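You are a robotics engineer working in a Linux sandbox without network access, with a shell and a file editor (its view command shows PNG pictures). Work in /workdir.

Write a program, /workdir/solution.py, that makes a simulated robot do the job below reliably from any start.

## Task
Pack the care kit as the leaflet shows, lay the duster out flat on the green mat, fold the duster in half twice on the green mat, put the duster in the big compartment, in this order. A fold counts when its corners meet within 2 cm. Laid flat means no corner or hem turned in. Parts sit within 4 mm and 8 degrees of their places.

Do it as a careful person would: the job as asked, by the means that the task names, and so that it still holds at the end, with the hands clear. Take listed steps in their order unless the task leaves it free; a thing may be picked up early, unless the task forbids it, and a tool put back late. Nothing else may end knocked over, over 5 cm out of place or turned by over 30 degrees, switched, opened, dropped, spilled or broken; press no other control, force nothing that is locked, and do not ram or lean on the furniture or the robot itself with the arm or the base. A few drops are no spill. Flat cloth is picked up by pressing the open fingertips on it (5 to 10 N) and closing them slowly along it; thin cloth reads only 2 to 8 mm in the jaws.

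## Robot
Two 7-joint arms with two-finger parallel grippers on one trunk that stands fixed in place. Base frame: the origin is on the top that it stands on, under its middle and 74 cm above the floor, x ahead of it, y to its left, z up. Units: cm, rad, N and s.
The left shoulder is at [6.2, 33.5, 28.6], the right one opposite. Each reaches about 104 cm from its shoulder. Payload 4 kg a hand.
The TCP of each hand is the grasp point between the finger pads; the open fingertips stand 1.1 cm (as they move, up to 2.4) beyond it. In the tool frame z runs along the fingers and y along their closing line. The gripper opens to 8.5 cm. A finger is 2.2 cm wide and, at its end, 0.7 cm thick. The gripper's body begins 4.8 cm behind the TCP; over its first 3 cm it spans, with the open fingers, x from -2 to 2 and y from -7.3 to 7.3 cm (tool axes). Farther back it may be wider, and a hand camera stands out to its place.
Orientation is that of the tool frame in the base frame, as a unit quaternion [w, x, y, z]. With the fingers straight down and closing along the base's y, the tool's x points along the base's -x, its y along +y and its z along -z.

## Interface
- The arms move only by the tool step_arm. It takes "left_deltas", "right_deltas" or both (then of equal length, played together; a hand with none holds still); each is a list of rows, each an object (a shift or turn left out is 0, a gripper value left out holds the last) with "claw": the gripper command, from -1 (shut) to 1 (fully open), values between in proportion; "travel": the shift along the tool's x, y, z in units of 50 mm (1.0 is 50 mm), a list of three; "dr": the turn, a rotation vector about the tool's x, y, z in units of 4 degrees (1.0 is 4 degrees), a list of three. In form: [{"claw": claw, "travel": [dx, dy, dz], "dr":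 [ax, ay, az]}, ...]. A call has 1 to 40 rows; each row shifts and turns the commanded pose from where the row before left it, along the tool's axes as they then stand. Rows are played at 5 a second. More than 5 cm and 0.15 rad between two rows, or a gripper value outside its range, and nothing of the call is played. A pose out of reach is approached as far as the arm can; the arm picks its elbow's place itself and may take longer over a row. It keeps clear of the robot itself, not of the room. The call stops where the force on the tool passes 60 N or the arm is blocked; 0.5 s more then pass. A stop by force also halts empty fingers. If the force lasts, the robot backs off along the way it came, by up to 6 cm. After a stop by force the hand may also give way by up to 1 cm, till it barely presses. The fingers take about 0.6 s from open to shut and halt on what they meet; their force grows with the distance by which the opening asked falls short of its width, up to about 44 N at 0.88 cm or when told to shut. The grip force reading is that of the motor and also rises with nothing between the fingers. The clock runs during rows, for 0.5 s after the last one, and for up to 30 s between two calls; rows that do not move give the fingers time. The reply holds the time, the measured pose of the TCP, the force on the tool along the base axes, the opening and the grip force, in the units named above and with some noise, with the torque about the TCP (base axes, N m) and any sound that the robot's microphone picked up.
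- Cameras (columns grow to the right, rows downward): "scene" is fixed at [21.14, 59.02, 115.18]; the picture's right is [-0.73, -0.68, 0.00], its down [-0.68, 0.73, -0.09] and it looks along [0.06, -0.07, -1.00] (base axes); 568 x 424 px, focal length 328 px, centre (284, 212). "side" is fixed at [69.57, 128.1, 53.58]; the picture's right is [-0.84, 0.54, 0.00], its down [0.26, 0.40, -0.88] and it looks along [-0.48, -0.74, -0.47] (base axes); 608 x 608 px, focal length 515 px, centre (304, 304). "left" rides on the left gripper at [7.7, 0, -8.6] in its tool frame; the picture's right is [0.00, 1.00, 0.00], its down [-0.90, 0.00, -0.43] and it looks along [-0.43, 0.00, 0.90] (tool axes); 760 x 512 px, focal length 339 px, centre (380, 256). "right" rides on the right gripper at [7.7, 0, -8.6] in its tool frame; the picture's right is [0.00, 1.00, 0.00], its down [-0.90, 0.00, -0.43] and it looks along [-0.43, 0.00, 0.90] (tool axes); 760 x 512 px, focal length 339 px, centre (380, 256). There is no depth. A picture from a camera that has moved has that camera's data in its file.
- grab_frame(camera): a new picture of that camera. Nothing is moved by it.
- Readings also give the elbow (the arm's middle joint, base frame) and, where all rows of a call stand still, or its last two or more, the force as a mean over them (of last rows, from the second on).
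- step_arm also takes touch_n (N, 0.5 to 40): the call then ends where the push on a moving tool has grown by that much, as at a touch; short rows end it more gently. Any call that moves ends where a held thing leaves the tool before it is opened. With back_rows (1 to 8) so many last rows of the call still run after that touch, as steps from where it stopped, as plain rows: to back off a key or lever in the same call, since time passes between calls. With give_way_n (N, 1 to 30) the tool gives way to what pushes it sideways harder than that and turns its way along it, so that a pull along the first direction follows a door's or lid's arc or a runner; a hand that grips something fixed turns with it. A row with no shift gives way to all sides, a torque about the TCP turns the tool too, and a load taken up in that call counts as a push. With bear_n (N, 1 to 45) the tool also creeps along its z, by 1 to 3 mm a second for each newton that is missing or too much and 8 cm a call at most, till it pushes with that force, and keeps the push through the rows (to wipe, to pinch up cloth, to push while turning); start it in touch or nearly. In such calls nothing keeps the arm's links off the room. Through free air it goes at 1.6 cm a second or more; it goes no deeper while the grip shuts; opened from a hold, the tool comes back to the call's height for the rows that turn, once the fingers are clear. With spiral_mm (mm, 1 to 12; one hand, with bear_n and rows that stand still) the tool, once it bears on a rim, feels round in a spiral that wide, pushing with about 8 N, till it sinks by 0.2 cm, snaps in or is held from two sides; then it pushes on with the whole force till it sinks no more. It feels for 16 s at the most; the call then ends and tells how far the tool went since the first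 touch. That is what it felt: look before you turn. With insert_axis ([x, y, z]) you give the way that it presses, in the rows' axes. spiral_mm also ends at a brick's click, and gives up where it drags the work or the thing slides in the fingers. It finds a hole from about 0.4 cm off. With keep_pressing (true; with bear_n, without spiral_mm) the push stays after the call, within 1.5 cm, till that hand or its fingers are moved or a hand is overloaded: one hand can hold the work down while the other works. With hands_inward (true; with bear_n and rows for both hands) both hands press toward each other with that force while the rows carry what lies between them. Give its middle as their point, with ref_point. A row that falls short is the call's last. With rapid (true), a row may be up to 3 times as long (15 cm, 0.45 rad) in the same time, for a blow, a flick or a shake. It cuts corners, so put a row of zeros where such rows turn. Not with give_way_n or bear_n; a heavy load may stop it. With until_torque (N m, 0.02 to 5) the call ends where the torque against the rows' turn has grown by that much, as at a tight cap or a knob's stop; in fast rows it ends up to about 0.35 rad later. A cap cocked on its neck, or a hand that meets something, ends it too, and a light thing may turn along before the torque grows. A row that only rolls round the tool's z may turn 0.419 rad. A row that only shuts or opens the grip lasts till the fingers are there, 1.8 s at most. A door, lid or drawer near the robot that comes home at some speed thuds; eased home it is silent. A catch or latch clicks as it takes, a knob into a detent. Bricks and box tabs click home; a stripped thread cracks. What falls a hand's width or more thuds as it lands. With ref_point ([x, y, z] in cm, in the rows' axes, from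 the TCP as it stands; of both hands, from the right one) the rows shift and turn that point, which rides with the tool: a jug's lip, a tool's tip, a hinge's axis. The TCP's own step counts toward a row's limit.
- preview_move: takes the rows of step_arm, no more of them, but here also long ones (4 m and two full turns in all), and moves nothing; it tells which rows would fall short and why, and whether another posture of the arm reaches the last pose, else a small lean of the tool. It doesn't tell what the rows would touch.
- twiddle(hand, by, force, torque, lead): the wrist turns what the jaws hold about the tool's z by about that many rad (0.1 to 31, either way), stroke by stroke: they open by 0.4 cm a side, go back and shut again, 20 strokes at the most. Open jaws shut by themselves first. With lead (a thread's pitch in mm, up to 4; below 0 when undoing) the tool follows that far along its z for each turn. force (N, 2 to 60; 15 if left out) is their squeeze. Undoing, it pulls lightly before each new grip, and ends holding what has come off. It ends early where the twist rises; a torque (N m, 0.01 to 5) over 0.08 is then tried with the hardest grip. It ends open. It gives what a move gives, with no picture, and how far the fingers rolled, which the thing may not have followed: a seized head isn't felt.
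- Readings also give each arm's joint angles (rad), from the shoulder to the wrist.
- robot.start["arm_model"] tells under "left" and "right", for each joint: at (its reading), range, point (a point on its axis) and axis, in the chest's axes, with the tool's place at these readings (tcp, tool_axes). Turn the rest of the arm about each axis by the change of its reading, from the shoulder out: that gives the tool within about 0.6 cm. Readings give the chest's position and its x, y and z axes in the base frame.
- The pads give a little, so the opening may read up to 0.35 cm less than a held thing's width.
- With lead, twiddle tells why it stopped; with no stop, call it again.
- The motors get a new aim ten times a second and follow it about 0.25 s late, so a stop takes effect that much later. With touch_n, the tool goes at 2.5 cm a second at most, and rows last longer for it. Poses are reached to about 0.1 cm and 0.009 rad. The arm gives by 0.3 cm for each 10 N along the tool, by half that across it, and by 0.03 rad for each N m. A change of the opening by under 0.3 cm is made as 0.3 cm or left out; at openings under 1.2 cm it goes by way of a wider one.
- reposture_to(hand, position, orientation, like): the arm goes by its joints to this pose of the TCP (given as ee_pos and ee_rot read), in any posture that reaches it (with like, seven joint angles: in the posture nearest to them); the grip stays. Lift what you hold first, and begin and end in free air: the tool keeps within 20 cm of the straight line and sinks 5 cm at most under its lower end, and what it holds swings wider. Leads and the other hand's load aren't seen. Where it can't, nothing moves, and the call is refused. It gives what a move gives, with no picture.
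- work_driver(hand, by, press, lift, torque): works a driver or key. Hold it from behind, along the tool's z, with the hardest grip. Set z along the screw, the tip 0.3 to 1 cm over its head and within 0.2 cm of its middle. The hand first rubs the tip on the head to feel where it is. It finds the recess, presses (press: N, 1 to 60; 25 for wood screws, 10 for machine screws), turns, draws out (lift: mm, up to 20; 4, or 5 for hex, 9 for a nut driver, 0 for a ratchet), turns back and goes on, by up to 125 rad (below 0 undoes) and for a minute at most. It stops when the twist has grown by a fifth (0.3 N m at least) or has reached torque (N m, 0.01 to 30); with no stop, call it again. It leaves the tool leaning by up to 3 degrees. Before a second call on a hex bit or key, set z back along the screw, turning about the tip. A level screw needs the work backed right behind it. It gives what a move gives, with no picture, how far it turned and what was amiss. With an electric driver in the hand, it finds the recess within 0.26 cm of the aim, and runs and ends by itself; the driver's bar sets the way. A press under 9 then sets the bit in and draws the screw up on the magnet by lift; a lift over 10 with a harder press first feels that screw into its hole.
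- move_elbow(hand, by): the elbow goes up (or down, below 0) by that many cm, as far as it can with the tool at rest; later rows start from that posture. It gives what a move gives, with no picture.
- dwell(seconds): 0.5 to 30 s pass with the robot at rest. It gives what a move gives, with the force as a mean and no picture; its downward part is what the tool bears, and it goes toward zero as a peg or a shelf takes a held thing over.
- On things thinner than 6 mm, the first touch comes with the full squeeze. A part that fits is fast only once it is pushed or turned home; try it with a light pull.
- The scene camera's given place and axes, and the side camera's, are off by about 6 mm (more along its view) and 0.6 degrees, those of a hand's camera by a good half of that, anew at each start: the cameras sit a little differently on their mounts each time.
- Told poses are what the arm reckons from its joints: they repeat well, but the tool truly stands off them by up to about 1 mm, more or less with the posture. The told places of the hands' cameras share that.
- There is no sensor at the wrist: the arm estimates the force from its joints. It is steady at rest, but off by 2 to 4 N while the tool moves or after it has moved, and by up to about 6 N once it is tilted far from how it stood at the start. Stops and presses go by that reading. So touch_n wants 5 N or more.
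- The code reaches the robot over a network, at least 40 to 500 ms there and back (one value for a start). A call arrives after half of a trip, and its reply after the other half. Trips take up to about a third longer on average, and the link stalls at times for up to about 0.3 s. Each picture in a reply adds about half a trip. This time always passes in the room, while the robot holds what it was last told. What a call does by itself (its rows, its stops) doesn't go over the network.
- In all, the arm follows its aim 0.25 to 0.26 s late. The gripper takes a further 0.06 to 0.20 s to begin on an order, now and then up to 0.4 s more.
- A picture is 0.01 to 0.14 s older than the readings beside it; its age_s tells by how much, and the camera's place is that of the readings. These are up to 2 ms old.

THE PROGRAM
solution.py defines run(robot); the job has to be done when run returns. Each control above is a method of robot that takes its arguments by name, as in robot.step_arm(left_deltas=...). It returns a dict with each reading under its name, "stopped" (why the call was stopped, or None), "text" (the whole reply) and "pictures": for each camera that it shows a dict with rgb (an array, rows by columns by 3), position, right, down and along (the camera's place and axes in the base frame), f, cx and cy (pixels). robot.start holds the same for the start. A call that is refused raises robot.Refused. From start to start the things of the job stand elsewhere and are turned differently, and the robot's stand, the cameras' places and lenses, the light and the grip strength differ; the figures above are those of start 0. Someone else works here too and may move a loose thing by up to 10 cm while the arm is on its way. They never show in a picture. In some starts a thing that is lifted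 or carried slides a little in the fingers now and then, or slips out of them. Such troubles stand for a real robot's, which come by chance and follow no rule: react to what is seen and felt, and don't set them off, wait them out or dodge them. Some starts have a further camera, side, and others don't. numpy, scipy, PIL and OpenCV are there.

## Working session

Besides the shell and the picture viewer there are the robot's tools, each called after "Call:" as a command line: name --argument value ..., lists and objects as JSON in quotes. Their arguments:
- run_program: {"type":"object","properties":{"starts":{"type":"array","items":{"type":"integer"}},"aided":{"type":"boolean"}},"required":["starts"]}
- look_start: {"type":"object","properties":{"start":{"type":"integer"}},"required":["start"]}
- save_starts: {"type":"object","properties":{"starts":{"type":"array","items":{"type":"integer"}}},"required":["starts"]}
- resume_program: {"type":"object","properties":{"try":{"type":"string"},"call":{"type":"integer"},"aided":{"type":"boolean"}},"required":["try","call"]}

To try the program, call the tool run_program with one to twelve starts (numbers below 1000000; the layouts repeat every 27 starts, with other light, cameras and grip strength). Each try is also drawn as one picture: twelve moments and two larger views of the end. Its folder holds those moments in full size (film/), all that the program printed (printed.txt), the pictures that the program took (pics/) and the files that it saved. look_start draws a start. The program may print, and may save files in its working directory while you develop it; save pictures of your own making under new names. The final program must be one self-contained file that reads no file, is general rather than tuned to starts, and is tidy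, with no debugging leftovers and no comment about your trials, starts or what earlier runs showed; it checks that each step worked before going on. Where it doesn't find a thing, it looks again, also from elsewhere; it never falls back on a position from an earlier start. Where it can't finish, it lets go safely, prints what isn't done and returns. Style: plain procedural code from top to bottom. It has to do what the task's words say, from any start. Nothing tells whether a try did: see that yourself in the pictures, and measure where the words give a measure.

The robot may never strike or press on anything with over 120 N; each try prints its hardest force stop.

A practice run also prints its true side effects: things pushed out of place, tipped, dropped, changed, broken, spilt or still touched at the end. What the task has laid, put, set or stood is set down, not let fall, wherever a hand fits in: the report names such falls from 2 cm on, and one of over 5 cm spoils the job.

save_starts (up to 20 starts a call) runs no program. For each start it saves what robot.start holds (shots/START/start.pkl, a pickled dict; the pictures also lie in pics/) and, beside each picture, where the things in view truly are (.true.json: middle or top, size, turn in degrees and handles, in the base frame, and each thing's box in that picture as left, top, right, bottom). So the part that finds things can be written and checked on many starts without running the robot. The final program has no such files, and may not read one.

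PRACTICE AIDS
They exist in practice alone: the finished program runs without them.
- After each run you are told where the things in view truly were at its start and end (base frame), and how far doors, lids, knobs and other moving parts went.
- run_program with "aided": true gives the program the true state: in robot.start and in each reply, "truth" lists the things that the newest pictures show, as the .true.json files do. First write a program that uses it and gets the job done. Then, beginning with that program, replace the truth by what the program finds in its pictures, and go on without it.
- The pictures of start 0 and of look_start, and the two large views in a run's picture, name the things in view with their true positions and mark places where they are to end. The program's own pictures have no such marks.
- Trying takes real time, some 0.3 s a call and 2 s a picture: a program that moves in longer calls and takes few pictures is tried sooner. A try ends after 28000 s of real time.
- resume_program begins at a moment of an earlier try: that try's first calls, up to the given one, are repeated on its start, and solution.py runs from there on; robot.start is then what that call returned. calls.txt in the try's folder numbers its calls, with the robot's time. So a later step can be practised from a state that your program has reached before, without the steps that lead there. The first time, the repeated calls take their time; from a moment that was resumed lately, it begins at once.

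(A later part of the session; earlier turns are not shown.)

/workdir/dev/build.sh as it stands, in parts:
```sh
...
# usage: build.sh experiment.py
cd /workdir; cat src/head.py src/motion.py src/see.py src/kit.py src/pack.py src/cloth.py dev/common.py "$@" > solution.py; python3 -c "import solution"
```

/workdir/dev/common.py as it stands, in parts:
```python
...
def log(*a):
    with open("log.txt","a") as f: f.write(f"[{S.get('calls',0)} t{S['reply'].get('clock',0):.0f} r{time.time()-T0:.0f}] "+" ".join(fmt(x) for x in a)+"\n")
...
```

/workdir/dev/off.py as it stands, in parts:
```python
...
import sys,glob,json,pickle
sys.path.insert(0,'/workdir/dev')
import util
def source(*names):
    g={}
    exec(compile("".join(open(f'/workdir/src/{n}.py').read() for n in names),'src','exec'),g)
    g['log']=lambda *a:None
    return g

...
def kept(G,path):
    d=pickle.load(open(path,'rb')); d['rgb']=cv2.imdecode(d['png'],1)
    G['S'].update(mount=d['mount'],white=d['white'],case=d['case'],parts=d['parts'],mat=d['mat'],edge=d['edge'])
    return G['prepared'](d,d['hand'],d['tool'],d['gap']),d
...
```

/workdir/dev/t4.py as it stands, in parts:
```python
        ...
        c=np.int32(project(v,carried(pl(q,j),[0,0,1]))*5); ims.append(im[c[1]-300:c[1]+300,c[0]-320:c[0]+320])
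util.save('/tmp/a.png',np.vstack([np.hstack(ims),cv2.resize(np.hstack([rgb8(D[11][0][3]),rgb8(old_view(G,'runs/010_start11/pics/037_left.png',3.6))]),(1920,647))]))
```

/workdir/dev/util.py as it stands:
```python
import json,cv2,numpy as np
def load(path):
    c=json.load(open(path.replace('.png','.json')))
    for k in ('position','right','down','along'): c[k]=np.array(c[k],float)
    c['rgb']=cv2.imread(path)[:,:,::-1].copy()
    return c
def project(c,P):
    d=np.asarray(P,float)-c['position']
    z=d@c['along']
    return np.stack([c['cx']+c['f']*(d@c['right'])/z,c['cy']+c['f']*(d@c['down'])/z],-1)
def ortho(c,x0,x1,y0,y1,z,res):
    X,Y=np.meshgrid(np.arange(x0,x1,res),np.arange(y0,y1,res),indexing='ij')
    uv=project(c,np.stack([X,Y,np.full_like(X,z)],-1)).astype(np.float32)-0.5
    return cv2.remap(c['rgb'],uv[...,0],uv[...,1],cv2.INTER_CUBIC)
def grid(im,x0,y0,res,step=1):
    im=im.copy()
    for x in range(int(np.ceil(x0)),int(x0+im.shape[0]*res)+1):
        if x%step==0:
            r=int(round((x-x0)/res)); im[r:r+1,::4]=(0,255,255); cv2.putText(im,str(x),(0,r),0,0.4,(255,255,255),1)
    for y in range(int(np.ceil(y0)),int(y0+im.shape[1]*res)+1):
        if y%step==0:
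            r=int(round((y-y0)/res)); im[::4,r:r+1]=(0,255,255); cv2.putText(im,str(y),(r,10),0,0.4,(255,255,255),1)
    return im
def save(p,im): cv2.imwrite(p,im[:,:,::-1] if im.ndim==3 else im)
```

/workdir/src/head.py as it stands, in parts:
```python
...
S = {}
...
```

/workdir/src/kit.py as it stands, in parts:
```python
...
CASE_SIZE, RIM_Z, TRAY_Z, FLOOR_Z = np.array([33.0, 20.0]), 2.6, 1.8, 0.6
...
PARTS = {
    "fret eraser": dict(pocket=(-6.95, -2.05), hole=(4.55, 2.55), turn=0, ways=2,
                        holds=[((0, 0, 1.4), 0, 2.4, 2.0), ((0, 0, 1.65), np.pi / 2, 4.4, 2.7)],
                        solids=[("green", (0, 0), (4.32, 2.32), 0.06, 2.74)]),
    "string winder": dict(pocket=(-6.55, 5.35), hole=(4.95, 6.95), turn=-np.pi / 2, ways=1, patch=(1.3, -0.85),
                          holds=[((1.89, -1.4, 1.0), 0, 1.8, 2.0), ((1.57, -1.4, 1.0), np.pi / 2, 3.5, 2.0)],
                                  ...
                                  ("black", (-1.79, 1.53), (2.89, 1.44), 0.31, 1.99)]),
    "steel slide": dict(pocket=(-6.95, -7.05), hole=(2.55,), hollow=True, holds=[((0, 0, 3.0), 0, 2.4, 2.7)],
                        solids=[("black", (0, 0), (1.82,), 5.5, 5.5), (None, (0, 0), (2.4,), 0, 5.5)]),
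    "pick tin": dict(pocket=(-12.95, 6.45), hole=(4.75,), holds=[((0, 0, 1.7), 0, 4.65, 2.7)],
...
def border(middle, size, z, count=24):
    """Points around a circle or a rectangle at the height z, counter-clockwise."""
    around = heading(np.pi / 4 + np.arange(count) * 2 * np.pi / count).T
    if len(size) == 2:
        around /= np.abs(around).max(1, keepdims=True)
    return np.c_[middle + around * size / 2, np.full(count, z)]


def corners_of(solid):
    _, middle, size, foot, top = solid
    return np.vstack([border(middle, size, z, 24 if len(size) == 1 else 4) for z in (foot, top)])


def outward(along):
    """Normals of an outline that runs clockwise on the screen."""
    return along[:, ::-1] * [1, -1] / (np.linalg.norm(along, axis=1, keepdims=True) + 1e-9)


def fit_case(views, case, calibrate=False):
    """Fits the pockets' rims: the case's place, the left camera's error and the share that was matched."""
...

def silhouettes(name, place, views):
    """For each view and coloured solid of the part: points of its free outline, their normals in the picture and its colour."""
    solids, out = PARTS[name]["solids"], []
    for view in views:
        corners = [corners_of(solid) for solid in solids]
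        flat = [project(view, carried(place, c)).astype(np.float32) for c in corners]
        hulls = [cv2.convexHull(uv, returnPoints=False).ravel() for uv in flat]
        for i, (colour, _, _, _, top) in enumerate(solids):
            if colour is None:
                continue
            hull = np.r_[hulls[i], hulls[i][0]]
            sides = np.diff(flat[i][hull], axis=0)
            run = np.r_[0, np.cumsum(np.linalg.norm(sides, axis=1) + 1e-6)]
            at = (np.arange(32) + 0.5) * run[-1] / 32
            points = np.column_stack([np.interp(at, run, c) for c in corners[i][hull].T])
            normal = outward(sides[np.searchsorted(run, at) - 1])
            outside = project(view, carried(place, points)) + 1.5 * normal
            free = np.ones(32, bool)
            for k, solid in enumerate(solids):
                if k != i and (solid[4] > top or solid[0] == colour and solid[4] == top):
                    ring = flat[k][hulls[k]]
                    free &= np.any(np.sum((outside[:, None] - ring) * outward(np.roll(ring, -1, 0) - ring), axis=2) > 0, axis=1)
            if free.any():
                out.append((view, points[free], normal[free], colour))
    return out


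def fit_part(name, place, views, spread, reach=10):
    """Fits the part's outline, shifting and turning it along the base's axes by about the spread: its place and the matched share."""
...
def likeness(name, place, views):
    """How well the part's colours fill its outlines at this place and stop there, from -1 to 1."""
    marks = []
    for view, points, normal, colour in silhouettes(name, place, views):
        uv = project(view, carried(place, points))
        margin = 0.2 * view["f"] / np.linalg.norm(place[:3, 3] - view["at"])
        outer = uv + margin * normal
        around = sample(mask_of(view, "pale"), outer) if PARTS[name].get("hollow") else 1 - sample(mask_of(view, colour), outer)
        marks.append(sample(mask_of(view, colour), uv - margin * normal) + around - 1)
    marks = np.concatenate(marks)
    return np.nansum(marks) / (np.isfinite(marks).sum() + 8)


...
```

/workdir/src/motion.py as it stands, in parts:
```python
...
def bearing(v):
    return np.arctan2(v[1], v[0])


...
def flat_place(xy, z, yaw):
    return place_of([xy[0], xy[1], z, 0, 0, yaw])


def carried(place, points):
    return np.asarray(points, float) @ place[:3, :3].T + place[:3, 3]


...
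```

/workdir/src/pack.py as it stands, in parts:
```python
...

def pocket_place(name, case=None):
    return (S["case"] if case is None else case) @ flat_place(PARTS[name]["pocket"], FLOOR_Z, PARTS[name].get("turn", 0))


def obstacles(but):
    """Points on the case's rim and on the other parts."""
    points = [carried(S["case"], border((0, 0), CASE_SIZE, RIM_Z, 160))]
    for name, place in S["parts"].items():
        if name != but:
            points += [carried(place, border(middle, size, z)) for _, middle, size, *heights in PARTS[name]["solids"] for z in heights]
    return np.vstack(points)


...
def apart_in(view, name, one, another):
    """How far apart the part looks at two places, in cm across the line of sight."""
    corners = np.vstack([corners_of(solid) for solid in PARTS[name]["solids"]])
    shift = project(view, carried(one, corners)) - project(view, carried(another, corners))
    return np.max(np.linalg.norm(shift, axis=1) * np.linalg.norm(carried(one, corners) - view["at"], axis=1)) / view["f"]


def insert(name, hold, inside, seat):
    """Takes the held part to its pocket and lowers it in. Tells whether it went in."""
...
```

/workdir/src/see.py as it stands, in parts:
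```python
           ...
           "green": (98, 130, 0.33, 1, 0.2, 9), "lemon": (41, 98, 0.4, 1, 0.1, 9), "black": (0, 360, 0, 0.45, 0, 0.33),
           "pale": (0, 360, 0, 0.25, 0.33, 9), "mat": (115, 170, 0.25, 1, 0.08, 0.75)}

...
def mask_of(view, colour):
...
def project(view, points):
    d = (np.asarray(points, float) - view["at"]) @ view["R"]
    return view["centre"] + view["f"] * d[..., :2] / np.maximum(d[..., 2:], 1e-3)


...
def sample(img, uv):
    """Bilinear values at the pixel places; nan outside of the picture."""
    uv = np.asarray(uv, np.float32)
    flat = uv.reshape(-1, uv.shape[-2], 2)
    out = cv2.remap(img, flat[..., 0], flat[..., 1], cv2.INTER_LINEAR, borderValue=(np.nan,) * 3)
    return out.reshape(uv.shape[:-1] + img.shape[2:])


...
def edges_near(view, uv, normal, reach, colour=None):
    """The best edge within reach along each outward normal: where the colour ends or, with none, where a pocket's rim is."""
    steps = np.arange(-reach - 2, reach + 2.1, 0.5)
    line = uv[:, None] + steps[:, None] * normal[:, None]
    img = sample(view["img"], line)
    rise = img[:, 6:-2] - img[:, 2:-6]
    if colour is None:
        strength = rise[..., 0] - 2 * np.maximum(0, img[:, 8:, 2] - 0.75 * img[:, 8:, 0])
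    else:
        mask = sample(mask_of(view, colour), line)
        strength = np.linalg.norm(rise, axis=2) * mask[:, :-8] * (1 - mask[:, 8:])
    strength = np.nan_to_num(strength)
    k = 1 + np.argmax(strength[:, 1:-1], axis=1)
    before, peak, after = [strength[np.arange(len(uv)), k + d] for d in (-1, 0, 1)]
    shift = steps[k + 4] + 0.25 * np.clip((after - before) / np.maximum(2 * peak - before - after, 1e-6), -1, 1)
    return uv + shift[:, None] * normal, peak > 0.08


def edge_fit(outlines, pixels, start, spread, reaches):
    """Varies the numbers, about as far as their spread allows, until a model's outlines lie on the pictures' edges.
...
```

```bash
cd /workdir; cat > dev/packsum.py <<'E'
import sys,re,glob
for d in sorted(glob.glob(f'/workdir/runs/{sys.argv[1]}_*'),key=lambda s:int(s.split('start')[1])):
    print('==',d.split('/')[-1])
    cur=''
    for l in open(d+'/log.txt'):
        l=re.sub(r'^\[.*?\] ','',l.strip())
        if l.startswith('gripped'):
            if cur: print(cur)
            w=l.split(' [')[0].split(); cur=f"{w[2][:6]:6s} g{w[-2]}"
        elif l.startswith('hover'):
            m=re.match(r'hover (\w+) .*? (\d\.\d\d) ([\d.]+) case (\[.*?\]) held (\[.*?\]) (\[.*?\]) (.*)',l)
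            if m[1]=='nominal': cur+=f" c{m[2]}{m[4]} nom{m[7]}"
            if m[1]=='wide': cur+=f" wide {m[3]}{m[7]}"
        elif l.startswith('down'): cur+=' dn'+re.search(r'\[.*?\]',l)[0].split()[-1][:-1]
        elif l.startswith('spiral'): cur+=' sp'+re.search(r'\[.*?\]',l)[0]
        elif 'left the tool' in l: cur+=' LOST'
        elif l.startswith('sits'): cur+=' sit '+' '.join(re.findall(r'-?\d\.\d\d',l)[1:4])+' t'+l.split()[-1][:-1]
    print(cur)
E
python3 dev/packsum.py 011 | sed 's/0\././g' | cut -c1-200
```

```text
== 011_start1
eraser g2.33 c.76[.11 -.03] nom[[-.04 .01 -.09] -.07 0] wide .80[[-.06 .12 -.10] .37 0] dn1.17 sp[-.17 -.24 -.03] sit 1.00 .34 .64 t0
winder g1.92 c.72[-.03 -.05] nom[[-.06 .12 -.07] -.46 0] wide .54[[-.09 .09 -.10] -2.59 0] dn.09 sit .78 .26 .68 t0
slide  g2.33 c.81[.02 -.05] nom[[-.06 .19 -.02]  0] wide .66[[-.17 .36 .42]  0] dn1.19 sp[.07 .37 .01] sit .78 .38 .03 t0
== 011_start3
eraser g2.30 c.78[.06 -.01] nom[[-.07 .05 -.01] -.28 0] wide .75[[.04 .00 -.00] .57 0] dn1.17 sp[-.04 .09 .01] sit .94 .36 .65 t0
winder g1.87 c.74[.11 -.02] nom[[-.15 -.02 -.02] -.14 0] wide .61[[-.04 -.02 -.05] -.98 0] dn-.08 sit .72 .23 .73 t0
slide  g2.42 c.78[.14 -.02] nom[[-.06 .20 .05]  0] wide .41[[.01 .38 .52]  0] dn1.18 sp[-.30 .37 -.01] sit .97 .80 -.25 t0
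== 011_start8
eraser g2.30 c.73[-.06 -.01] nom[[.09 .02 .20] .32 0] wide .70[[.06 -.13 -.05] 1.03 0] dn.37 sp[-.12 .14 .33] sit 1.00 .26 .62 t0
winder g1.87 c.73[-.05 -.17] nom[[-.06 -.18 .01] -.68 0] wide .57[[.13 -.14 -.00] -1.30 0] dn.05 sit .69 .31 .72 t0
slide  g2.41 LOST LOST sit .00 .00 .00 t0
slide  g2.27 c.75[-.08 -.17] nom[[-.01 -.05 .02]  1] wide .37[[.10 .06 .04]  1] dn1.19 sp[-.38 -.07 .00] sit .81 .67 -.20 t0
tin    g4.61 c.63[-.18 -.33] nom[[-.06 -.01 -.07]  0] wide .96[[.07 -.09 .04]  0] dn-.01 sit .81 .14 .77 t0
bottle g3.17 c.65[-.17 -.31] nom[[-.02 -.16 -.05]  0] wide .87[[.12 -.06 .09]  0] dn1.03 sp[-.06 .01 -.03] sit .75 .10 .63 t0
oil    g2.56 c.51[.12 -.22] nom[[-.03 -.25 -.08]  0] wide .66[[.13 -.06 .08]  0] dn.71 sp[-.22 -.62 -.47] sit .72 .29 .73 t0
wax    g1.94 c.35[.13 -.22] nom[[-.04 -.17 -.05]  0] wide .70[[.11 -.04 .13]  0] dn1.00 sp[-.11 .04 -.11] sit .72 .33 .56 t0
== 011_start9
eraser g1.55
eraser g2.37 c.78[.08 -.11] nom[[.14 .06 .04] -1.38 0] wide .77[[-.03 -.07 .01] -.08 0] dn1.26 sp[.22 -.01 .09] sit .97 .33 .62 t0
winder g1.88 c.76[.16 -.03] nom[[-.08 -.03 -.04] -.46 0] wide .58[[-.01 -.04 -.11] -2.81 0] dn-.10 sit .68 .32 .72 t0
slide  g2.28 c.79[.23 -.01] nom[[-.04 -.09 .06]  0] wide .43[[-.16 .18 .50]  0] dn1.23 sp[-.32 -.48 -.04] sit .81 .57 -.26 t0
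slide  g2.56 c.80[-.06 -.07] nom[[-.00 -.08 5.45]  0] wide .44[[-.03 .44 6.03]  0] dn2.69 sp[-.04 .49 2.70] sit .00 .00 -.80 t0
tin    g4.61 c.63[-.09 -.13] nom[[-.02 -.02 .00]  0] wide .96[[-.02 .05 .01]  0] dn-.28 sit .81 .10 .80 t0
bottle g3.21 c.71[-.04 -.15] nom[[.03 -.13 -.02]  0] wide .89[[-.02 .05 .02]  0] dn1.04 sp[-.01 -.12 -.00] sit .72 .13 .64 t0
== 011_start12
eraser g2.33 LOST LOST sit .00 .00 .00 t0
winder g1.93 c.70[.03 -.06] nom[[-.04 .10 .19] -.30 4] wide .67[[.03 .09 .03] -.62 4] dn.05 sit .72 .19 .72 t0
slide  g2.40 c.63[.02 .01] nom[[-.05 .33 .00]  0] wide .47[[-.06 .52 .61]  0] dn1.19 sp[-.01 .38 .04] sit .78 .56 -.17 t0
tin    g4.67 c.40[.05 -.07] nom[[-.03 -.01 -.07]  0] wide .96[[-.04 .10 .04]  0] dn-.00 sit .81 .17 .72 t0
bottle g3.15 c.65[.04 -.02] nom[[-.02 .04 -.02]  0] wide .85[[-.05 .17 .05]  0] dn.06 sit .68 .05 .58 t0
oil    g2.55 c.48[.04 -.07] nom[[-.07 .03 .01]  0] wide .69[[-.08 .15 .17]  0] dn.01 sit .69 .15 .63 t0
wax    g2.00 c.36[.02 -.01] nom[[-.04 .09 -.06]  1] wide .76[[-.06 .38 .31]  1] dn3.23 sp[-.62 1.16 3.03] sit .00 .00 .00 t90
== 011_start14
eraser g4.28 c.72[-.06 -.05] nom[[-.00 -.08 -.05] .19 0] wide .90[[.04 -.39 -.27] -.39 0] dn-.09 sit .97 .32 .54 t0
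winder g3.60 c.79[-.07 .03] nom[[-.23 -.04 -.05] .23 0] wide .65[[-.07 -.14 .01] .45 0] dn-.08 sit .87 .09 .87 t0
slide  g2.36 c.77[-.06 .01] nom[[.04 -.21 .04]  0] wide .41[[.06 .20 .52]  0] dn1.07 sp[.20 -.11 -.41] sit .84 .58 -.23 t0
== 011_start17
eraser g4.29 c.81[.01 -.07] nom[[-.01 -.08 -.02] -.21 0] wide .91[[-.10 -.14 -.25] -.32 0] dn.76 sp[-.05 -.35 -.44] sit .97 .29 .55 t0
winder g1.89 c.74[-.01 -.13] nom[[-.08 .10 -.05] .07 0] wide .62[[-.12 .01 -.15] -3.19 0] dn.16 sit .73 .47 .60 t11
slide  g2.37 c.81[.05 -.14] nom[[-.02 .05 .00]  0] wide .30[[-.07 .31 .41]  0] dn.00 sit .91 .61 -.13 t0
tin    g4.67 c.65[-.02 -.12] nom[[.01 .03 -.01]  0] wide .92[[-.11 .14 -.02]  0] dn-.05 sit .88 .15 .79 t0
bottle g3.17 c.72[.02 -.15] nom[[.01 -.08 -.07]  0] wide .89[[-.08 .04 -.05]  0] dn-.01 sit .66 .11 .61 t0
oil    g2.59 c.52[.01 -.14] nom[[.06 .10 .00]  0] wide .70[[-.04 .11 .03]  0] dn-.06 sit .79 .21 .64 t0
wax    g1.98 c.31[-.01 -.13] nom[[-.03 -.01 -.06]  0] wide .83[[-.16 .03 -.04]  0] dn1.15 sp[.05 .03 .06] sit .88 .24 .68 t0
== 011_start20
eraser g2.31 c.88[.07 .06] nom[[.13 .02 .02] -.07 0] wide .75[[.08 -.03 -.05] .54 0] dn.03 sit .72 .10 .58 t0
winder g1.91 c.76[-.02 -.02] nom[[-.04 -.05 .54] .01 6] wide .64[[.02 -.20 -.05] -.32 6] dn1.03 sp[-.67 .16 -.06] sit .75 .28 .80 t0
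slide  g2.29 c.83[-.49 .00] nom[[.03 -.07 -.00]  1] wide .37[[.00 .18 .70]  1] dn1.13 sp[.45 -.10 .01] sit .84 .85 -.34 t0
== 011_start22
eraser g2.31 c.74[.05 -.02] nom[[-.05 .03 .01] -.07 0] wide .70[[.06 -.06 .06] -.05 0] dn-.07 sit .97 .39 .61 t0
eraser g2.31 c.70[.07 .01] nom[[-.40 .05 -.60] .29 0] wide .80[[.01 -.01 -.02] 1.19 0] dn.58 sp[-.00 .02 .51] sit .91 .28 .57 t18
winder g1.92 c.72[-.26 -.10] nom[[-.08 .04 -.08] -.10 1] wide .53[[-.15 .18 .22] .72 1] dn-.21 sit .80 .20 .67 t0
slide  g2.29 c.75[-.24 -.09] nom[[-.01 -.14 .05]  1] wide .57[[-.02 .15 .50]  1] dn.83 sp[.09 -.12 -.41] sit .78 .59 -.17 t0
tin    g4.68 c.65[-.23 -.15] nom[[.01 .01 -.04]  0] wide .92[[-.04 .05 .01]  0] dn-.09 sit .81 .15 .80 t0
bottle g3.20 c.70[-.22 -.09] nom[[.01 -.01 -.03]  0] wide .89[[-.02 .05 .01]  0] dn-.06 sit .74 .07 .67 t0
oil    g2.55 c.51[-.20 -.10] nom[[.01 -.05 -.05]  0] wide .56[[-.02 .02 .08]  0] dn.01 sit .77 .07 .79 t0
wax    g1.95 c.30[-.21 -.11] nom[[-.05 -.05 .01]  0] wide .68[[-.06 -.10 -.06]  0] dn.00 sit .81 .29 .56 t0
== 011_start25
eraser g4.24 c.82[.00 -.04] nom[[.07 .05 -.05] -.47 0] wide .83[[.20 -.07 -.09] -.64 0] dn.01 sit .97 .35 .53 t0
eraser g2.32 c.75[.07 -.05] nom[[-.29 .00 -.67] -.06 0] wide .70[[-.02 .04 -.22] -1.76 0] dn.66 sp[-.19 .16 -.52] sit .97 .39 .61 t0
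winder g1.92 c.77[.00 .05] nom[[.03 -.09 -.07] -.62 0] wide .51[[.03 -.16 -.16] -.80 0] dn.76 sp[-.14 -.08 .11] sit .61 .29 .69 t15
slide  g2.36 c.77[.03 .05] nom[[.03 -.04 .01]  0] wide .28[[-.03 .22 .40]  0] dn-.05 sit .94 .70 -.30 t0
slide  g2.56 c.72[.03 .07] nom[[.08 -.33 5.46]  0] wide .00[[.08 -.33 5.46]  0] dn2.50 sp[-.29 .61 2.29] sit .00 .00 -.68 t0
tin    g4.64 c.61[-.01 .04] nom[[.09 -.03 .03]  0] wide .88[[.05 -.03 -.02]  0] dn-.20 sit .78 .18 .77 t0
bottle g3.16 c.71[.03 .02] nom[[.08 -.07 .05]  0] wide .84[[.03 -.09 .03]  0] dn-.19 sit .66 .24 .56 t0
```

```bash
cd /workdir; cat > dev/t5.py <<'E'
import sys; sys.path.insert(0,'/workdir/dev')
from off import *
G=source('head','motion','see','kit','pack'); globals().update(G)
np.set_printoptions(precision=2,suppress=True)
name=sys.argv[1]; rows=[]
for k in sys.argv[2:]:
    ims=[]; fs=sorted(glob.glob(f'runs/011_start{k}/k*.pkl'))
    D=[pickle.load(open(f,'rb')) for f in fs]
    n=list(PARTS).index(name)
    takes=[i for i,d in enumerate(D) if d['by'][0]=='insert' and np.linalg.norm(d['tool'][:2,3]-d['truth'][name]['centre'][:2])<2.6 and d['truth'][name]['centre'][2]>2.9]
    i=takes[0]
    for j in (1,2,i-1,i,i+1):
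        v,d=kept(G,fs[j]); t=d['truth'][name]; top=max(s[4] for s in PARTS[name]['solids'])
        pl=flat_place(t['centre'],t['centre'][2]-top/2,0)
        c=project(v,carried(pl,[0,0,top/2])); sc=float(np.clip(np.linalg.norm(pl[:3,3]-v['at'])/8.0,1.5,5))
        im=cv2.warpAffine(d['rgb'],np.array([[sc,0,170-sc*c[0]],[0,sc,170-sc*c[1]]]),(340,340),flags=cv2.INTER_CUBIC)
        for so in PARTS[name]['solids']:
            for a in project(v,carried(pl,corners_of(so)))[::2]: cv2.circle(im,tuple(np.int32((a-c)*sc+170.5)),1,(255,255,0),-1)
        ims.append(im)
    rows.append(np.hstack(ims))
util.save('/tmp/a.png',np.vstack(rows))
E
python3 dev/t5.py "steel slide" 3 12 25
```

```text
(no output)
```

View /tmp/a.png

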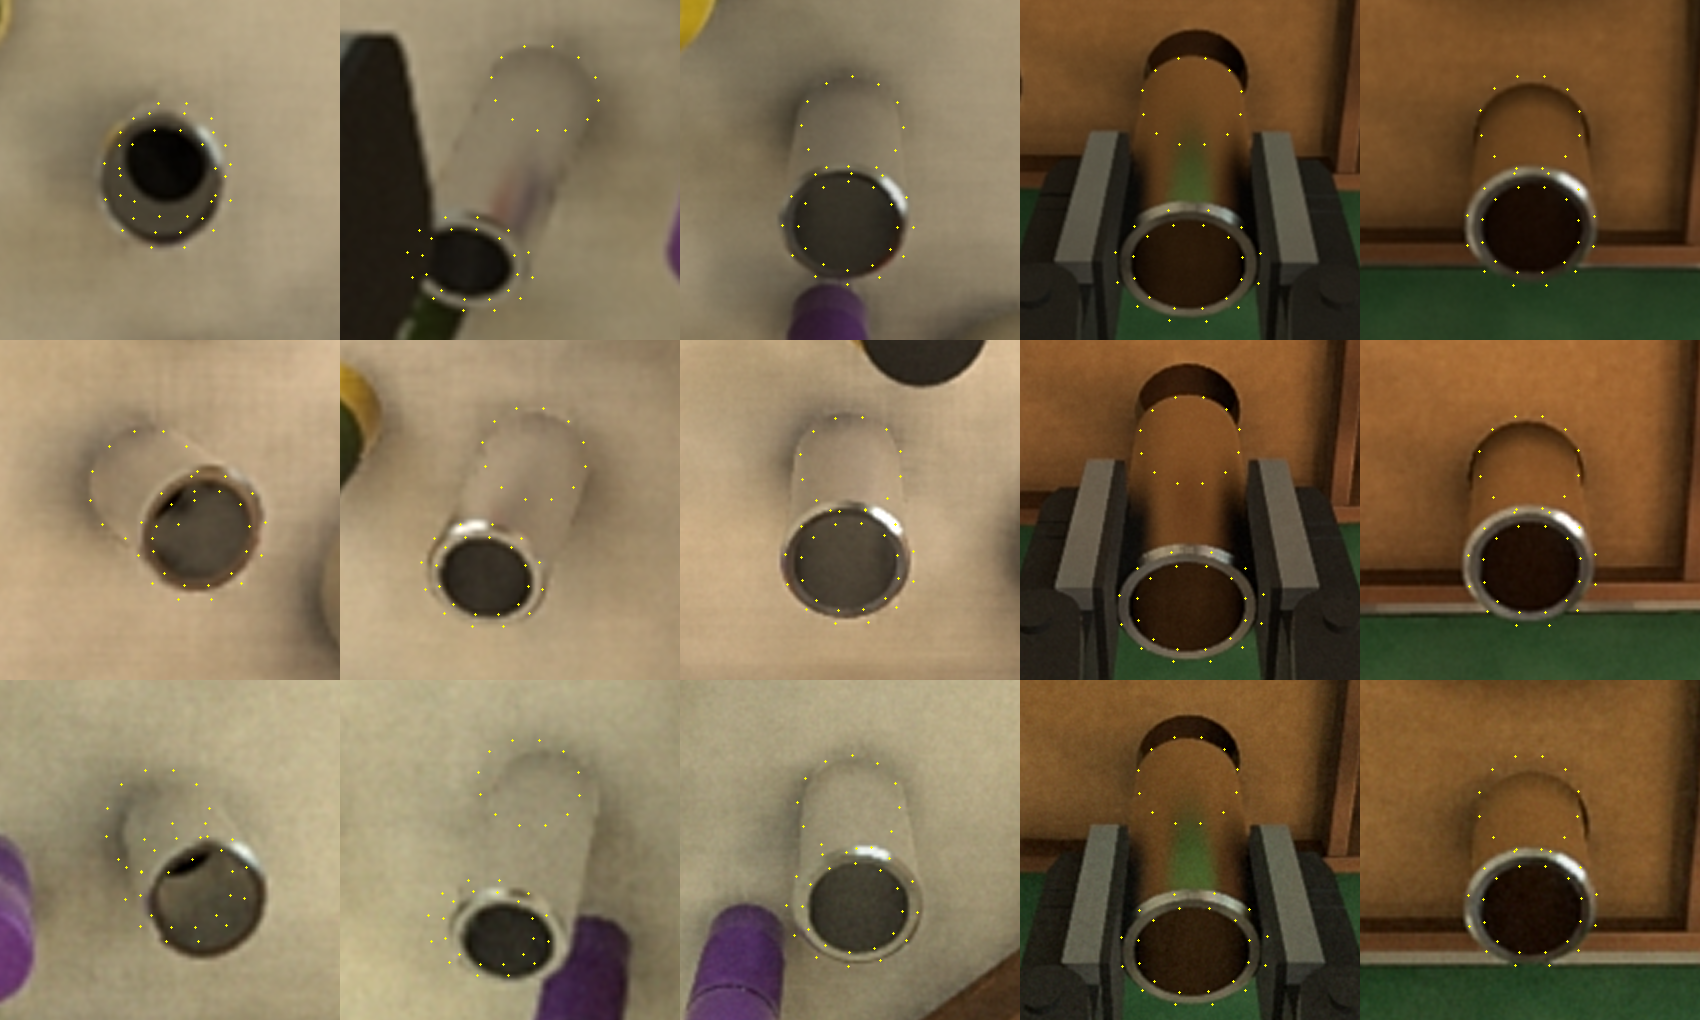

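```bash
cd /workdir; python3 - <<'E'
p='src/see.py'; s=open(p).read()
s=s.replace('''           "pale": (0, 360, 0, 0.25, 0.33, 9), "mat"''','''           "bore": (0, 360, 0, 0.4, 0, 0.6), "mat"''')
s=s.replace('''    else:
        mask = sample(mask_of(view, colour), line)
''','''    elif colour == "bore":
        strength = rise[..., 2] * (img[:, :-8, 2] < 0.6)
    else:
        mask = sample(mask_of(view, colour), line)
''')
open(p,'w').write(s)
p='src/kit.py'; s=open(p).read()
s=s.replace('hole=(2.55,), hollow=True,','hole=(2.55,),').replace('("black", (0, 0), (1.82,), 5.5, 5.5)','("bore", (0, 0), (1.98,), 5.47, 5.47)')
old=s[s.index('        outer = uv + margin'):s.index('    marks = np.concatenate')]
new='''        if colour == "bore":
            inner, ring, outer = [sample(view["img"], uv + k * margin * normal)[:, 2] for k in (-1, 0.5, 1.5)]
            marks.append(np.clip(3 - 4 * inner / (np.fmax(ring, outer) + 1e-3), 0, 1) * np.clip(ring * 5, 0, 1))
        else:
            marks.append(sample(mask_of(view, colour), uv - margin * normal) - sample(mask_of(view, colour), uv + margin * normal))
'''
s=s.replace(old,new)
s=s.replace('''def corners_of(solid):
    _, middle, size, foot, top = solid
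    return np.vstack([border(middle, size, z, 24 if len(size) == 1 else 4) for z in (foot, top)])''','''def corners_of(solid, sunk=0):
    _, middle, size, foot, top = solid
    return np.vstack([border(middle, size, z, 24 if len(size) == 1 else 4) for z in (max(foot, sunk), top)])''')
s=s.replace('''    solids, out = PARTS[name]["solids"], []
    for view in views:
        corners = [corners_of(solid) for solid in solids]
''','''    solids, out = PARTS[name]["solids"], []
    sunk = TRAY_Z - place[2, 3] if "case" in S and np.linalg.norm((place - pocket_place(name))[:3, 3]) < 0.8 else 0
    corners = [corners_of(solid, sunk) for solid in solids]
    for view in views:
''')
s=s.replace('''def silhouettes(''','''def pocket_place(name):
    return S["case"] @ flat_place(PARTS[name]["pocket"], FLOOR_Z, PARTS[name].get("turn", 0))


def silhouettes(''')
open(p,'w').write(s)
p='src/pack.py'; s=open(p).read()
s=s.replace(s[s.index('def pocket_place('):s.index('def obstacles(')],'')
open(p,'w').write(s)
E
cat > dev/t6.py <<'E'
import sys; sys.path.insert(0,'/workdir/dev')
from off import *
G=source('head','motion','see','kit','pack'); globals().update(G)
np.set_printoptions(precision=2,suppress=True,floatmode='fixed')
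out={n:[] for n in PARTS}
for dd in sorted(glob.glob('runs/011_start*')):
    fs=sorted(glob.glob(dd+'/k*.pkl'))
    names=[re.search(r'hover nominal (\D+) \d',l)[1] for l in open(dd+'/log.txt') if 'hover nominal' in l]
    for i,f in enumerate(fs):
        d=pickle.load(open(f,'rb'))
        if d['by'][0]!='insert': continue
        name=names.pop(0); v,d=kept(G,f); t=d['truth'][name]; top=max(s[4] for s in PARTS[name]['solids'])
        if abs(t['centre'][2]-top/2-2.8)>1: continue
        nom=flat_place((0,0),2.2,0)@pocket_place(name); tu='turn' in PARTS[name]
        S['case']=fit_case([v],S['case'])[0]
        A,a=fit_part(name,nom,[v],[.1,.1,.002,.001,.001,.03*tu]); B,b=fit_part(name,nom,[v],[.3,.3,.3,.1,.1,.03*tu],14)
        ce=S['case'][:2,3]-d['truth']['care case']['centre'][:2]
        rel=lambda p:((carried(p,[0,0,top/2])-t['centre'])[:2]-ce)@d['tool'][:2,:2]
        v2,d2=kept(G,fs[i+1]); S['case']=fit_case([v2],S['case'])[0]; po=pocket_place(name)
        P,m=fit_part(name,po,[v2],[.1,.1,.1,.03,.03,.03*tu])
        t2=d2['truth'][name]
        out[name].append(f"{dd[14:]:>2} nom{rel(nom)} A{rel(A)} {a:.2f} B {b:.2f} ap {apart_in(v,name,B,nom):.2f} dz {(B-nom)[2,3]:5.2f} tilt {np.degrees(np.arccos(B[2,2])):.0f} true {t['centre'][2]-top/2-2.8:5.2f} {t.get('tilt')} | {m:.2f} {apart_in(v2,name,P,po):.2f} lk {likeness(name,po,[v2]):.2f} {t2['centre'][2]-top/2-.6:.1f}")
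for n in out: print(n); print('\n'.join(out[n]).replace('0.','.'))
E
python3 dev/t6.py
```

```text
Traceback (most recent call last):
  File "/workdir/dev/t6.py", line 22, in <module>
    out[name].append(f"{dd[14:]:>2} nom{rel(nom)} A{rel(A)} {a:.2f} B {b:.2f} ap {apart_in(v,name,B,nom):.2f} dz {(B-nom)[2,3]:5.2f} tilt {np.degrees(np.arccos(B[2,2])):.0f} true {t['centre'][2]-top/2-2.8:5.2f} {t.get('tilt')} | {m:.2f} {apart_in(v2,name,P,po):.2f} lk {likeness(name,po,[v2]):.2f} {t2['centre'][2]-top/2-.6:.1f}")
                                                                                                                                                                                                                                                                              ~~~~~~~~^^^^^^^^^^^^^^
  File "src", line 515, in likeness
ValueError: need at least one array to concatenate
```

```bash
cd /workdir; sed -i 's/^    marks = \[\]$/    marks = [[]]/' src/kit.py; python3 dev/t6.py
```

```text
fret eraser
 1 nom[ .03 -.12] A[ .06 -.27] .80 B .85 ap .18 dz -.06 tilt 1 true  .03 0 | .94 .08 lk .80 .0
14 nom[.09 .11] A[.12 .10] .73 B .90 ap .28 dz -.24 tilt 8 true  .03 0 | .97 .16 lk .80 .0
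17 nom[.04 .23] A[.24 .18] .86 B .95 ap .40 dz -.30 tilt 5 true -.07 0 | .97 .21 lk .80 .0
20 nom[-.08  .30] A[-.03  .26] .80 B .80 ap .14 dz -.02 tilt 1 true  .03 0 | .78 .09 lk .70 .0
22 nom[ .01 -.16] A[ .14 -.10] .70 B .70 ap .15 dz -.01 tilt 1 true -.07 0 | .97 .17 lk .74 .0
22 nom[-.31 -.24] A[-.05 -.14] .75 B .85 ap .39 dz  .07 tilt 3 true  .13 0 | .97 .37 lk .57 .6
25 nom[.43 .03] A[ .26 -.03] .85 B .81 ap .39 dz -.30 tilt 6 true  .03 0 | .84 .09 lk .80 .0
25 nom[-.33 -.33] A[-.22 -.28] .45 B .65 ap .28 dz  .11 tilt 3 true  .33 0 | .97 .16 lk .78 .0
 3 nom[ .09 -.15] A[ .07 -.15] .85 B .75 ap .06 dz  .04 tilt 1 true  .03 0 | .94 .15 lk .78 .0
 8 nom[ .02 -.25] A[ .21 -.10] .30 B .70 ap .34 dz -.35 tilt 1 true -.27 0 | 1.00 .12 lk .80 .0
 9 nom[ .25 -.30] A[ .10 -.24] .60 B .85 ap .21 dz -.06 tilt 1 true -.07 0 | 1.00 .17 lk .78 .0
string winder
 1 nom[.24 .21] A[.18 .11] .56 B .53 ap .26 dz -.03 tilt 2 true  .05 0 | .65 .19 lk .65 .0
12 nom[.11 .02] A[.22 .09] .42 B .65 ap .25 dz -.12 tilt 4 true -.15 4 | .67 .13 lk .69 .0
14 nom[ .01 -.11] A[-.02 -.12] .60 B .66 ap .09 dz  .07 tilt 2 true  .05 0 | .74 .21 lk .67 .0
17 nom[.19 .07] A[.14 .02] .54 B .63 ap .25 dz -.11 tilt 3 true  .05 0 | .63 .44 lk .58 .6
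20 nom[.38 .07] A[ .41 -.12] .39 B .64 ap .37 dz -.58 tilt 6 true -.55 6 | .63 .30 lk .65 .0
22 nom[.14 .10] A[.19 .07] .48 B .54 ap .16 dz  .26 tilt 2 true  .05 1 | .63 .15 lk .56 .0
25 nom[.13 .07] A[ .15 -.01] .47 B .52 ap .21 dz -.04 tilt 2 true  .15 0 | .49 .31 lk .61 .6
 3 nom[ .16 -.07] A[.13 .05] .62 B .59 ap .20 dz -.01 tilt 1 true  .05 0 | .63 .23 lk .75 .0
 8 nom[ .01 -.21] A[.00 .16] .53 B .56 ap .46 dz  .15 tilt 1 true  .15 0 | .59 .18 lk .65 .0
 9 nom[.22 .02] A[.18 .07] .52 B .54 ap .23 dz -.06 tilt 3 true  .05 0 | .61 .30 lk .64 .0
steel slide
 1 nom[.24 .09] A[.24 .09] .00 B .00 ap .00 dz  .00 tilt 0 true  .05 0 | .00 .00 lk .00 .0
12 nom[.35 .03] A[.35 .03] .00 B .00 ap .00 dz  .00 tilt 0 true  .05 0 | .00 .00 lk .00 .0
14 nom[.03 .13] A[.03 .13] .00 B .00 ap .00 dz  .00 tilt 0 true -.05 0 | .00 .00 lk .00 .0
17 nom[.21 .09] A[.21 .09] .00 B .00 ap .00 dz  .00 tilt 0 true -.05 0 | .00 .00 lk .00 .0
20 nom[.25 .13] A[.25 .13] .00 B .00 ap .00 dz  .00 tilt 0 true -.05 1 | .00 .00 lk .00 .0
22 nom[-.06  .19] A[-.06  .19] .00 B .00 ap .00 dz  .00 tilt 0 true  .05 1 | .00 .00 lk .00 .0
25 nom[ .23 -.02] A[ .23 -.02] .00 B .00 ap .00 dz  .00 tilt 0 true -.05 0 | .00 .00 lk .00 .0
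 3 nom[.36 .02] A[.36 .02] .00 B .00 ap .00 dz  .00 tilt nan true -.05 0 | .00 .00 lk .00 .0
 8 nom[.01 .04] A[.01 .04] .00 B .00 ap .00 dz  .00 tilt 0 true -.05 1 | .00 .00 lk .00 .0
 9 nom[ .20 -.02] A[ .20 -.02] .00 B .00 ap .00 dz  .00 tilt 0 true -.05 0 | .00 .00 lk .00 .0
pick tin
12 nom[.12 .01] A[.19 .06] .76 B .88 ap .13 dz  .00 tilt 2 true  .01 0 | .81 .17 lk .72 .0
17 nom[.11 .19] A[.23 .06] .92 B .92 ap .18 dz  .00 tilt 0 true  .01 0 | .88 .15 lk .79 .0
22 nom[.30 .17] A[.26 .10] .88 B .88 ap .10 dz  .05 tilt 1 true  .01 0 | .81 .15 lk .80 .0
25 nom[.28 .19] A[.38 .14] .88 B .88 ap .12 dz -.11 tilt 1 true -.08 0 | .78 .18 lk .77 .0
 8 nom[ .25 -.09] A[ .13 -.01] .88 B .84 ap .15 dz  .04 tilt 0 true  .01 0 | .81 .14 lk .77 .0
 9 nom[ .05 -.03] A[.25 .14] .96 B .96 ap .28 dz  .03 tilt 1 true  .01 0 | .81 .10 lk .80 .0
cleaner bottle
12 nom[.18 .01] A[.12 .07] .61 B .83 ap .12 dz  .14 tilt 1 true  .08 0 | .68 .05 lk .58 .1
17 nom[.03 .12] A[.14 .03] .87 B .91 ap .16 dz  .03 tilt 1 true  .08 0 | .66 .11 lk .61 .1
22 nom[.03 .18] A[.22 .11] .89 B .89 ap .18 dz -.00 tilt 0 true -.02 0 | .74 .07 lk .67 .1
25 nom[.20 .29] A[.46 .08] .40 B .80 ap .46 dz -.30 tilt 0 true -.32 0 | .66 .24 lk .56 .1
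 8 nom[ .13 -.06] A[.04 .05] .49 B .87 ap .19 dz  .17 tilt 0 true  .08 0 | .75 .10 lk .63 .1
 9 nom[.27 .15] A[.22 .11] .74 B .87 ap .10 dz  .11 tilt 1 true  .08 0 | .72 .13 lk .64 .1
lemon oil bottle
17 nom[.22 .13] A[.20 .10] .72 B .72 ap .04 dz  .00 tilt 0 true -.02 0 | .76 .15 lk .67 .1
22 nom[.24 .15] A[.10 .11] .29 B .49 ap .19 dz  .17 tilt 0 true  .07 0 | .86 .08 lk .79 .1
 8 nom[-.05  .03] A[-.15  .04] .17 B .68 ap .27 dz  .47 tilt 0 true  .38 0 | .77 .09 lk .76 .1
string wax stick
17 nom[.11 .06] A[.10 .02] .70 B .79 ap .17 dz  .06 tilt 1 true  .13 0 | .88 .13 lk .80 .0
22 nom[.15 .15] A[.11 .06] .57 B .75 ap .20 dz -.07 tilt 1 true  .03 0 | .81 .14 lk .69 .0
 8 nom[ .04 -.09] A[.09 .02] .65 B .65 ap .15 dz  .12 tilt 0 true  .03 0 | .81 .15 lk .69 .0/workdir/dev/t6.py:22: RuntimeWarning: invalid value encountered in arccos
  out[name].append(f"{dd[14:]:>2} nom{rel(nom)} A{rel(A)} {a:.2f} B {b:.2f} ap {apart_in(v,name,B,nom):.2f} dz {(B-nom)[2,3]:5.2f} tilt {np.degrees(np.arccos(B[2,2])):.0f} true {t['centre'][2]-top/2-2.8:5.2f} {t.get('tilt')} | {m:.2f} {apart_in(v2,name,P,po):.2f} lk {likeness(name,po,[v2]):.2f} {t2['centre'][2]-top/2-.6:.1f}")
```

```bash
cd /workdir; sed -i 's/(1.98,), 5.47, 5.47)/(1.98,), 5.5, 5.5)/' src/kit.py; cat > dev/t7.py <<'E'
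import sys; sys.path.insert(0,'/workdir/dev')
from off import *
G=source('head','motion','see','kit','pack'); globals().update(G)
np.set_printoptions(precision=2,suppress=True,floatmode='fixed')
rims=[border(p["pocket"],p["hole"],TRAY_Z,32) for p in PARTS.values()]
points=np.vstack([(r+np.roll(r,1,0))/2 for r in rims]); along=np.vstack([np.roll(r,1,0)-r for r in rims])
def fit(v,case,sp):
    pix=lambda n,view,p: project(view,carried(flat_place(n,n[3],n[2]),p))
    o=lambda n:[(v,points,outward(pix(n,v,points+along/10)-pix(n,v,points)),None)]
    return edge_fit(o,pix,np.r_[case[:2,3],bearing(case[:,0]),0],np.array([1,1,.02,sp]),(8,3,2))
for dd in sorted(glob.glob('runs/011_start*')):
    fs=sorted(glob.glob(dd+'/k*.pkl'))
    names=[re.search(r'hover nominal (\D+) \d',l)[1] for l in open(dd+'/log.txt') if 'hover nominal' in l]
    print(dd, kept(G,fs[4])[1]['mount']['left']*[1,1,1,57,57,57], (S['case'][:2,3]-pickle.load(open(fs[0],'rb'))['truth']['care case']['centre'][:2]))
    for i,f in enumerate(fs[:12]):
        d=pickle.load(open(f,'rb'))
        if d['by'][0]!='insert': continue
        name=names.pop(0); v,d=kept(G,f)
        c=np.array(d['truth']['care case']['centre'][:2]); pk=np.array(PARTS[name]['pocket']); line=''
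        for sp in (1e-4,.5):
            n,sh=fit(v,S['case'],sp); e=carried(flat_place(n,0,n[2]),np.r_[pk,0])[:2]-c-pk
            line+=f" world{e} tool{e@d['tool'][:2,:2]} z {n[3]:5.2f} {sh:.2f} |"
        print('  ',name[:10],line.replace('0.','.'),round(np.degrees(bearing(-d['tool'][:,0]))))
E
python3 dev/t7.py | head -30
```

```text
runs/011_start1 [-0.10 -0.11  0.13 -0.11 -0.10 -0.10] [-0.17 -0.12]
   fret erase  world[-.08 -.10] tool[-.08  .10] z -.00 .76 | world[-.09 -.10] tool[-.09  .10] z -.03 .76 | 180
   string win  world[-.17 -.03] tool[-.03 -.17] z -.00 .72 | world[-.18 -.04] tool[-.04 -.18] z -.02 .72 | -91
   steel slid  world[-.20 -.03] tool[-.03 -.20] z -.00 .81 | world[-.20 -.04] tool[-.04 -.20] z -.02 .80 | -90
runs/011_start12 [ 0.06  0.20 -0.09  0.28 -0.35  0.08] [-0.14 -0.04]
   string win  world[-.11 -.10] tool[-.10 -.11] z  .00 .70 | world[-.10 -.03] tool[-.03 -.10] z  .10 .78 | -90
   steel slid  world[-.11 -.05] tool[-.05 -.11] z  .00 .63 | world[-.09 -.03] tool[-.03 -.09] z  .14 .76 | -90
runs/011_start14 [ 0.12 -0.02  0.52  0.23  0.35 -0.05] [-0.01 -0.25]
   fret erase  world[-.06 -.32] tool[-.32 -.07] z  .00 .72 | world[-.03 -.28] tool[-.28 -.04] z  .10 .81 | -90
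   string win  world[-.10 -.24] tool[-.10  .24] z  .00 .79 | world[-.07 -.21] tool[-.07  .21] z  .05 .80 | -180
   steel slid  world[-.05 -.27] tool[-.27 -.05] z  .00 .77 | world[-.02 -.26] tool[-.26 -.02] z  .09 .78 | -90
runs/011_start17 [ 0.22  0.11  0.51 -0.15  0.20  0.11] [-0.15 -0.07]
   fret erase  world[-.14 -.12] tool[-.13 -.14] z  .00 .81 | world[-.13 -.11] tool[-.11 -.13] z  .04 .83 | -90
   string win  world[-.16 -.09] tool[-.09 -.16] z -.00 .74 | world[-.16 -.10] tool[-.10 -.16] z -.02 .75 | -90
runs/011_start20 [-0.05 -0.10 -0.34 -0.06 -0.18 -0.11] [-0.03 -0.30]
   fret erase  world[ .04 -.25] tool[-.04 -.25] z  .00 .88 | world[ .02 -.25] tool[-.02 -.25] z  .04 .90 | 0
   string win  world[-.05 -.33] tool[-.33 -.05] z  .00 .76 | world[-.04 -.31] tool[-.31 -.04] z  .04 .76 | -90
   steel slid  world[-.14 -.27] tool[-.27 -.14] z  .00 .83 | world[-.14 -.27] tool[-.27 -.14] z  .02 .83 | -90
runs/011_start22 [ 0.09 -0.03 -0.45 -0.16 -0.02  0.16] [-0.11 -0.16]
   fret erase  world[-.06 -.18] tool[-.06  .18] z  .00 .74 | world[-.01 -.18] tool[-.01  .18] z  .08 .80 | -180
   fret erase  world[-.04 -.15] tool[-.04  .15] z  .00 .70 | world[ .00 -.16] tool[-.00  .16] z  .07 .77 | -180
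   string win  world[-.15 -.14] tool[-.14 -.15] z  .00 .72 | world[-.13 -.10] tool[-.10 -.13] z  .08 .74 | -90
runs/011_start25 [-0.25 -0.39  0.30 -0.13 -0.15  0.20] [ 0.01 -0.25]
   fret erase  world[-.00 -.26] tool[-.26  .00] z -.00 .82 | world[-.01 -.27] tool[-.27 -.01] z -.03 .82 | -90
   fret erase  world[ .06 -.27] tool[.07 .27] z -.00 .75 | world[ .04 -.27] tool[.04 .27] z -.04 .75 | 180
runs/011_start3 [ 0.18 -0.05 -0.06 -0.12 -0.20 -0.25] [-0.10 -0.14]
   fret erase  world[-.04 -.14] tool[-.04  .14] z  .00 .78 | world[-.01 -.15] tool[-.01  .15] z  .06 .78 | 180
   string win  world[-.09 -.15] tool[-.15 -.09] z  .00 .74 | world[-.07 -.13] tool[-.13 -.07] z  .05 .73 | -90
runs/011_start8 [ 0.33  0.31  0.25  0.17 -0.04 -0.11] [ 0.05 -0.23]
   fret erase  world[-.01 -.25] tool[-.01  .25] z  .00 .73 | world[ .04 -.26] tool[.04 .26] z  .08 .79 | -180
```

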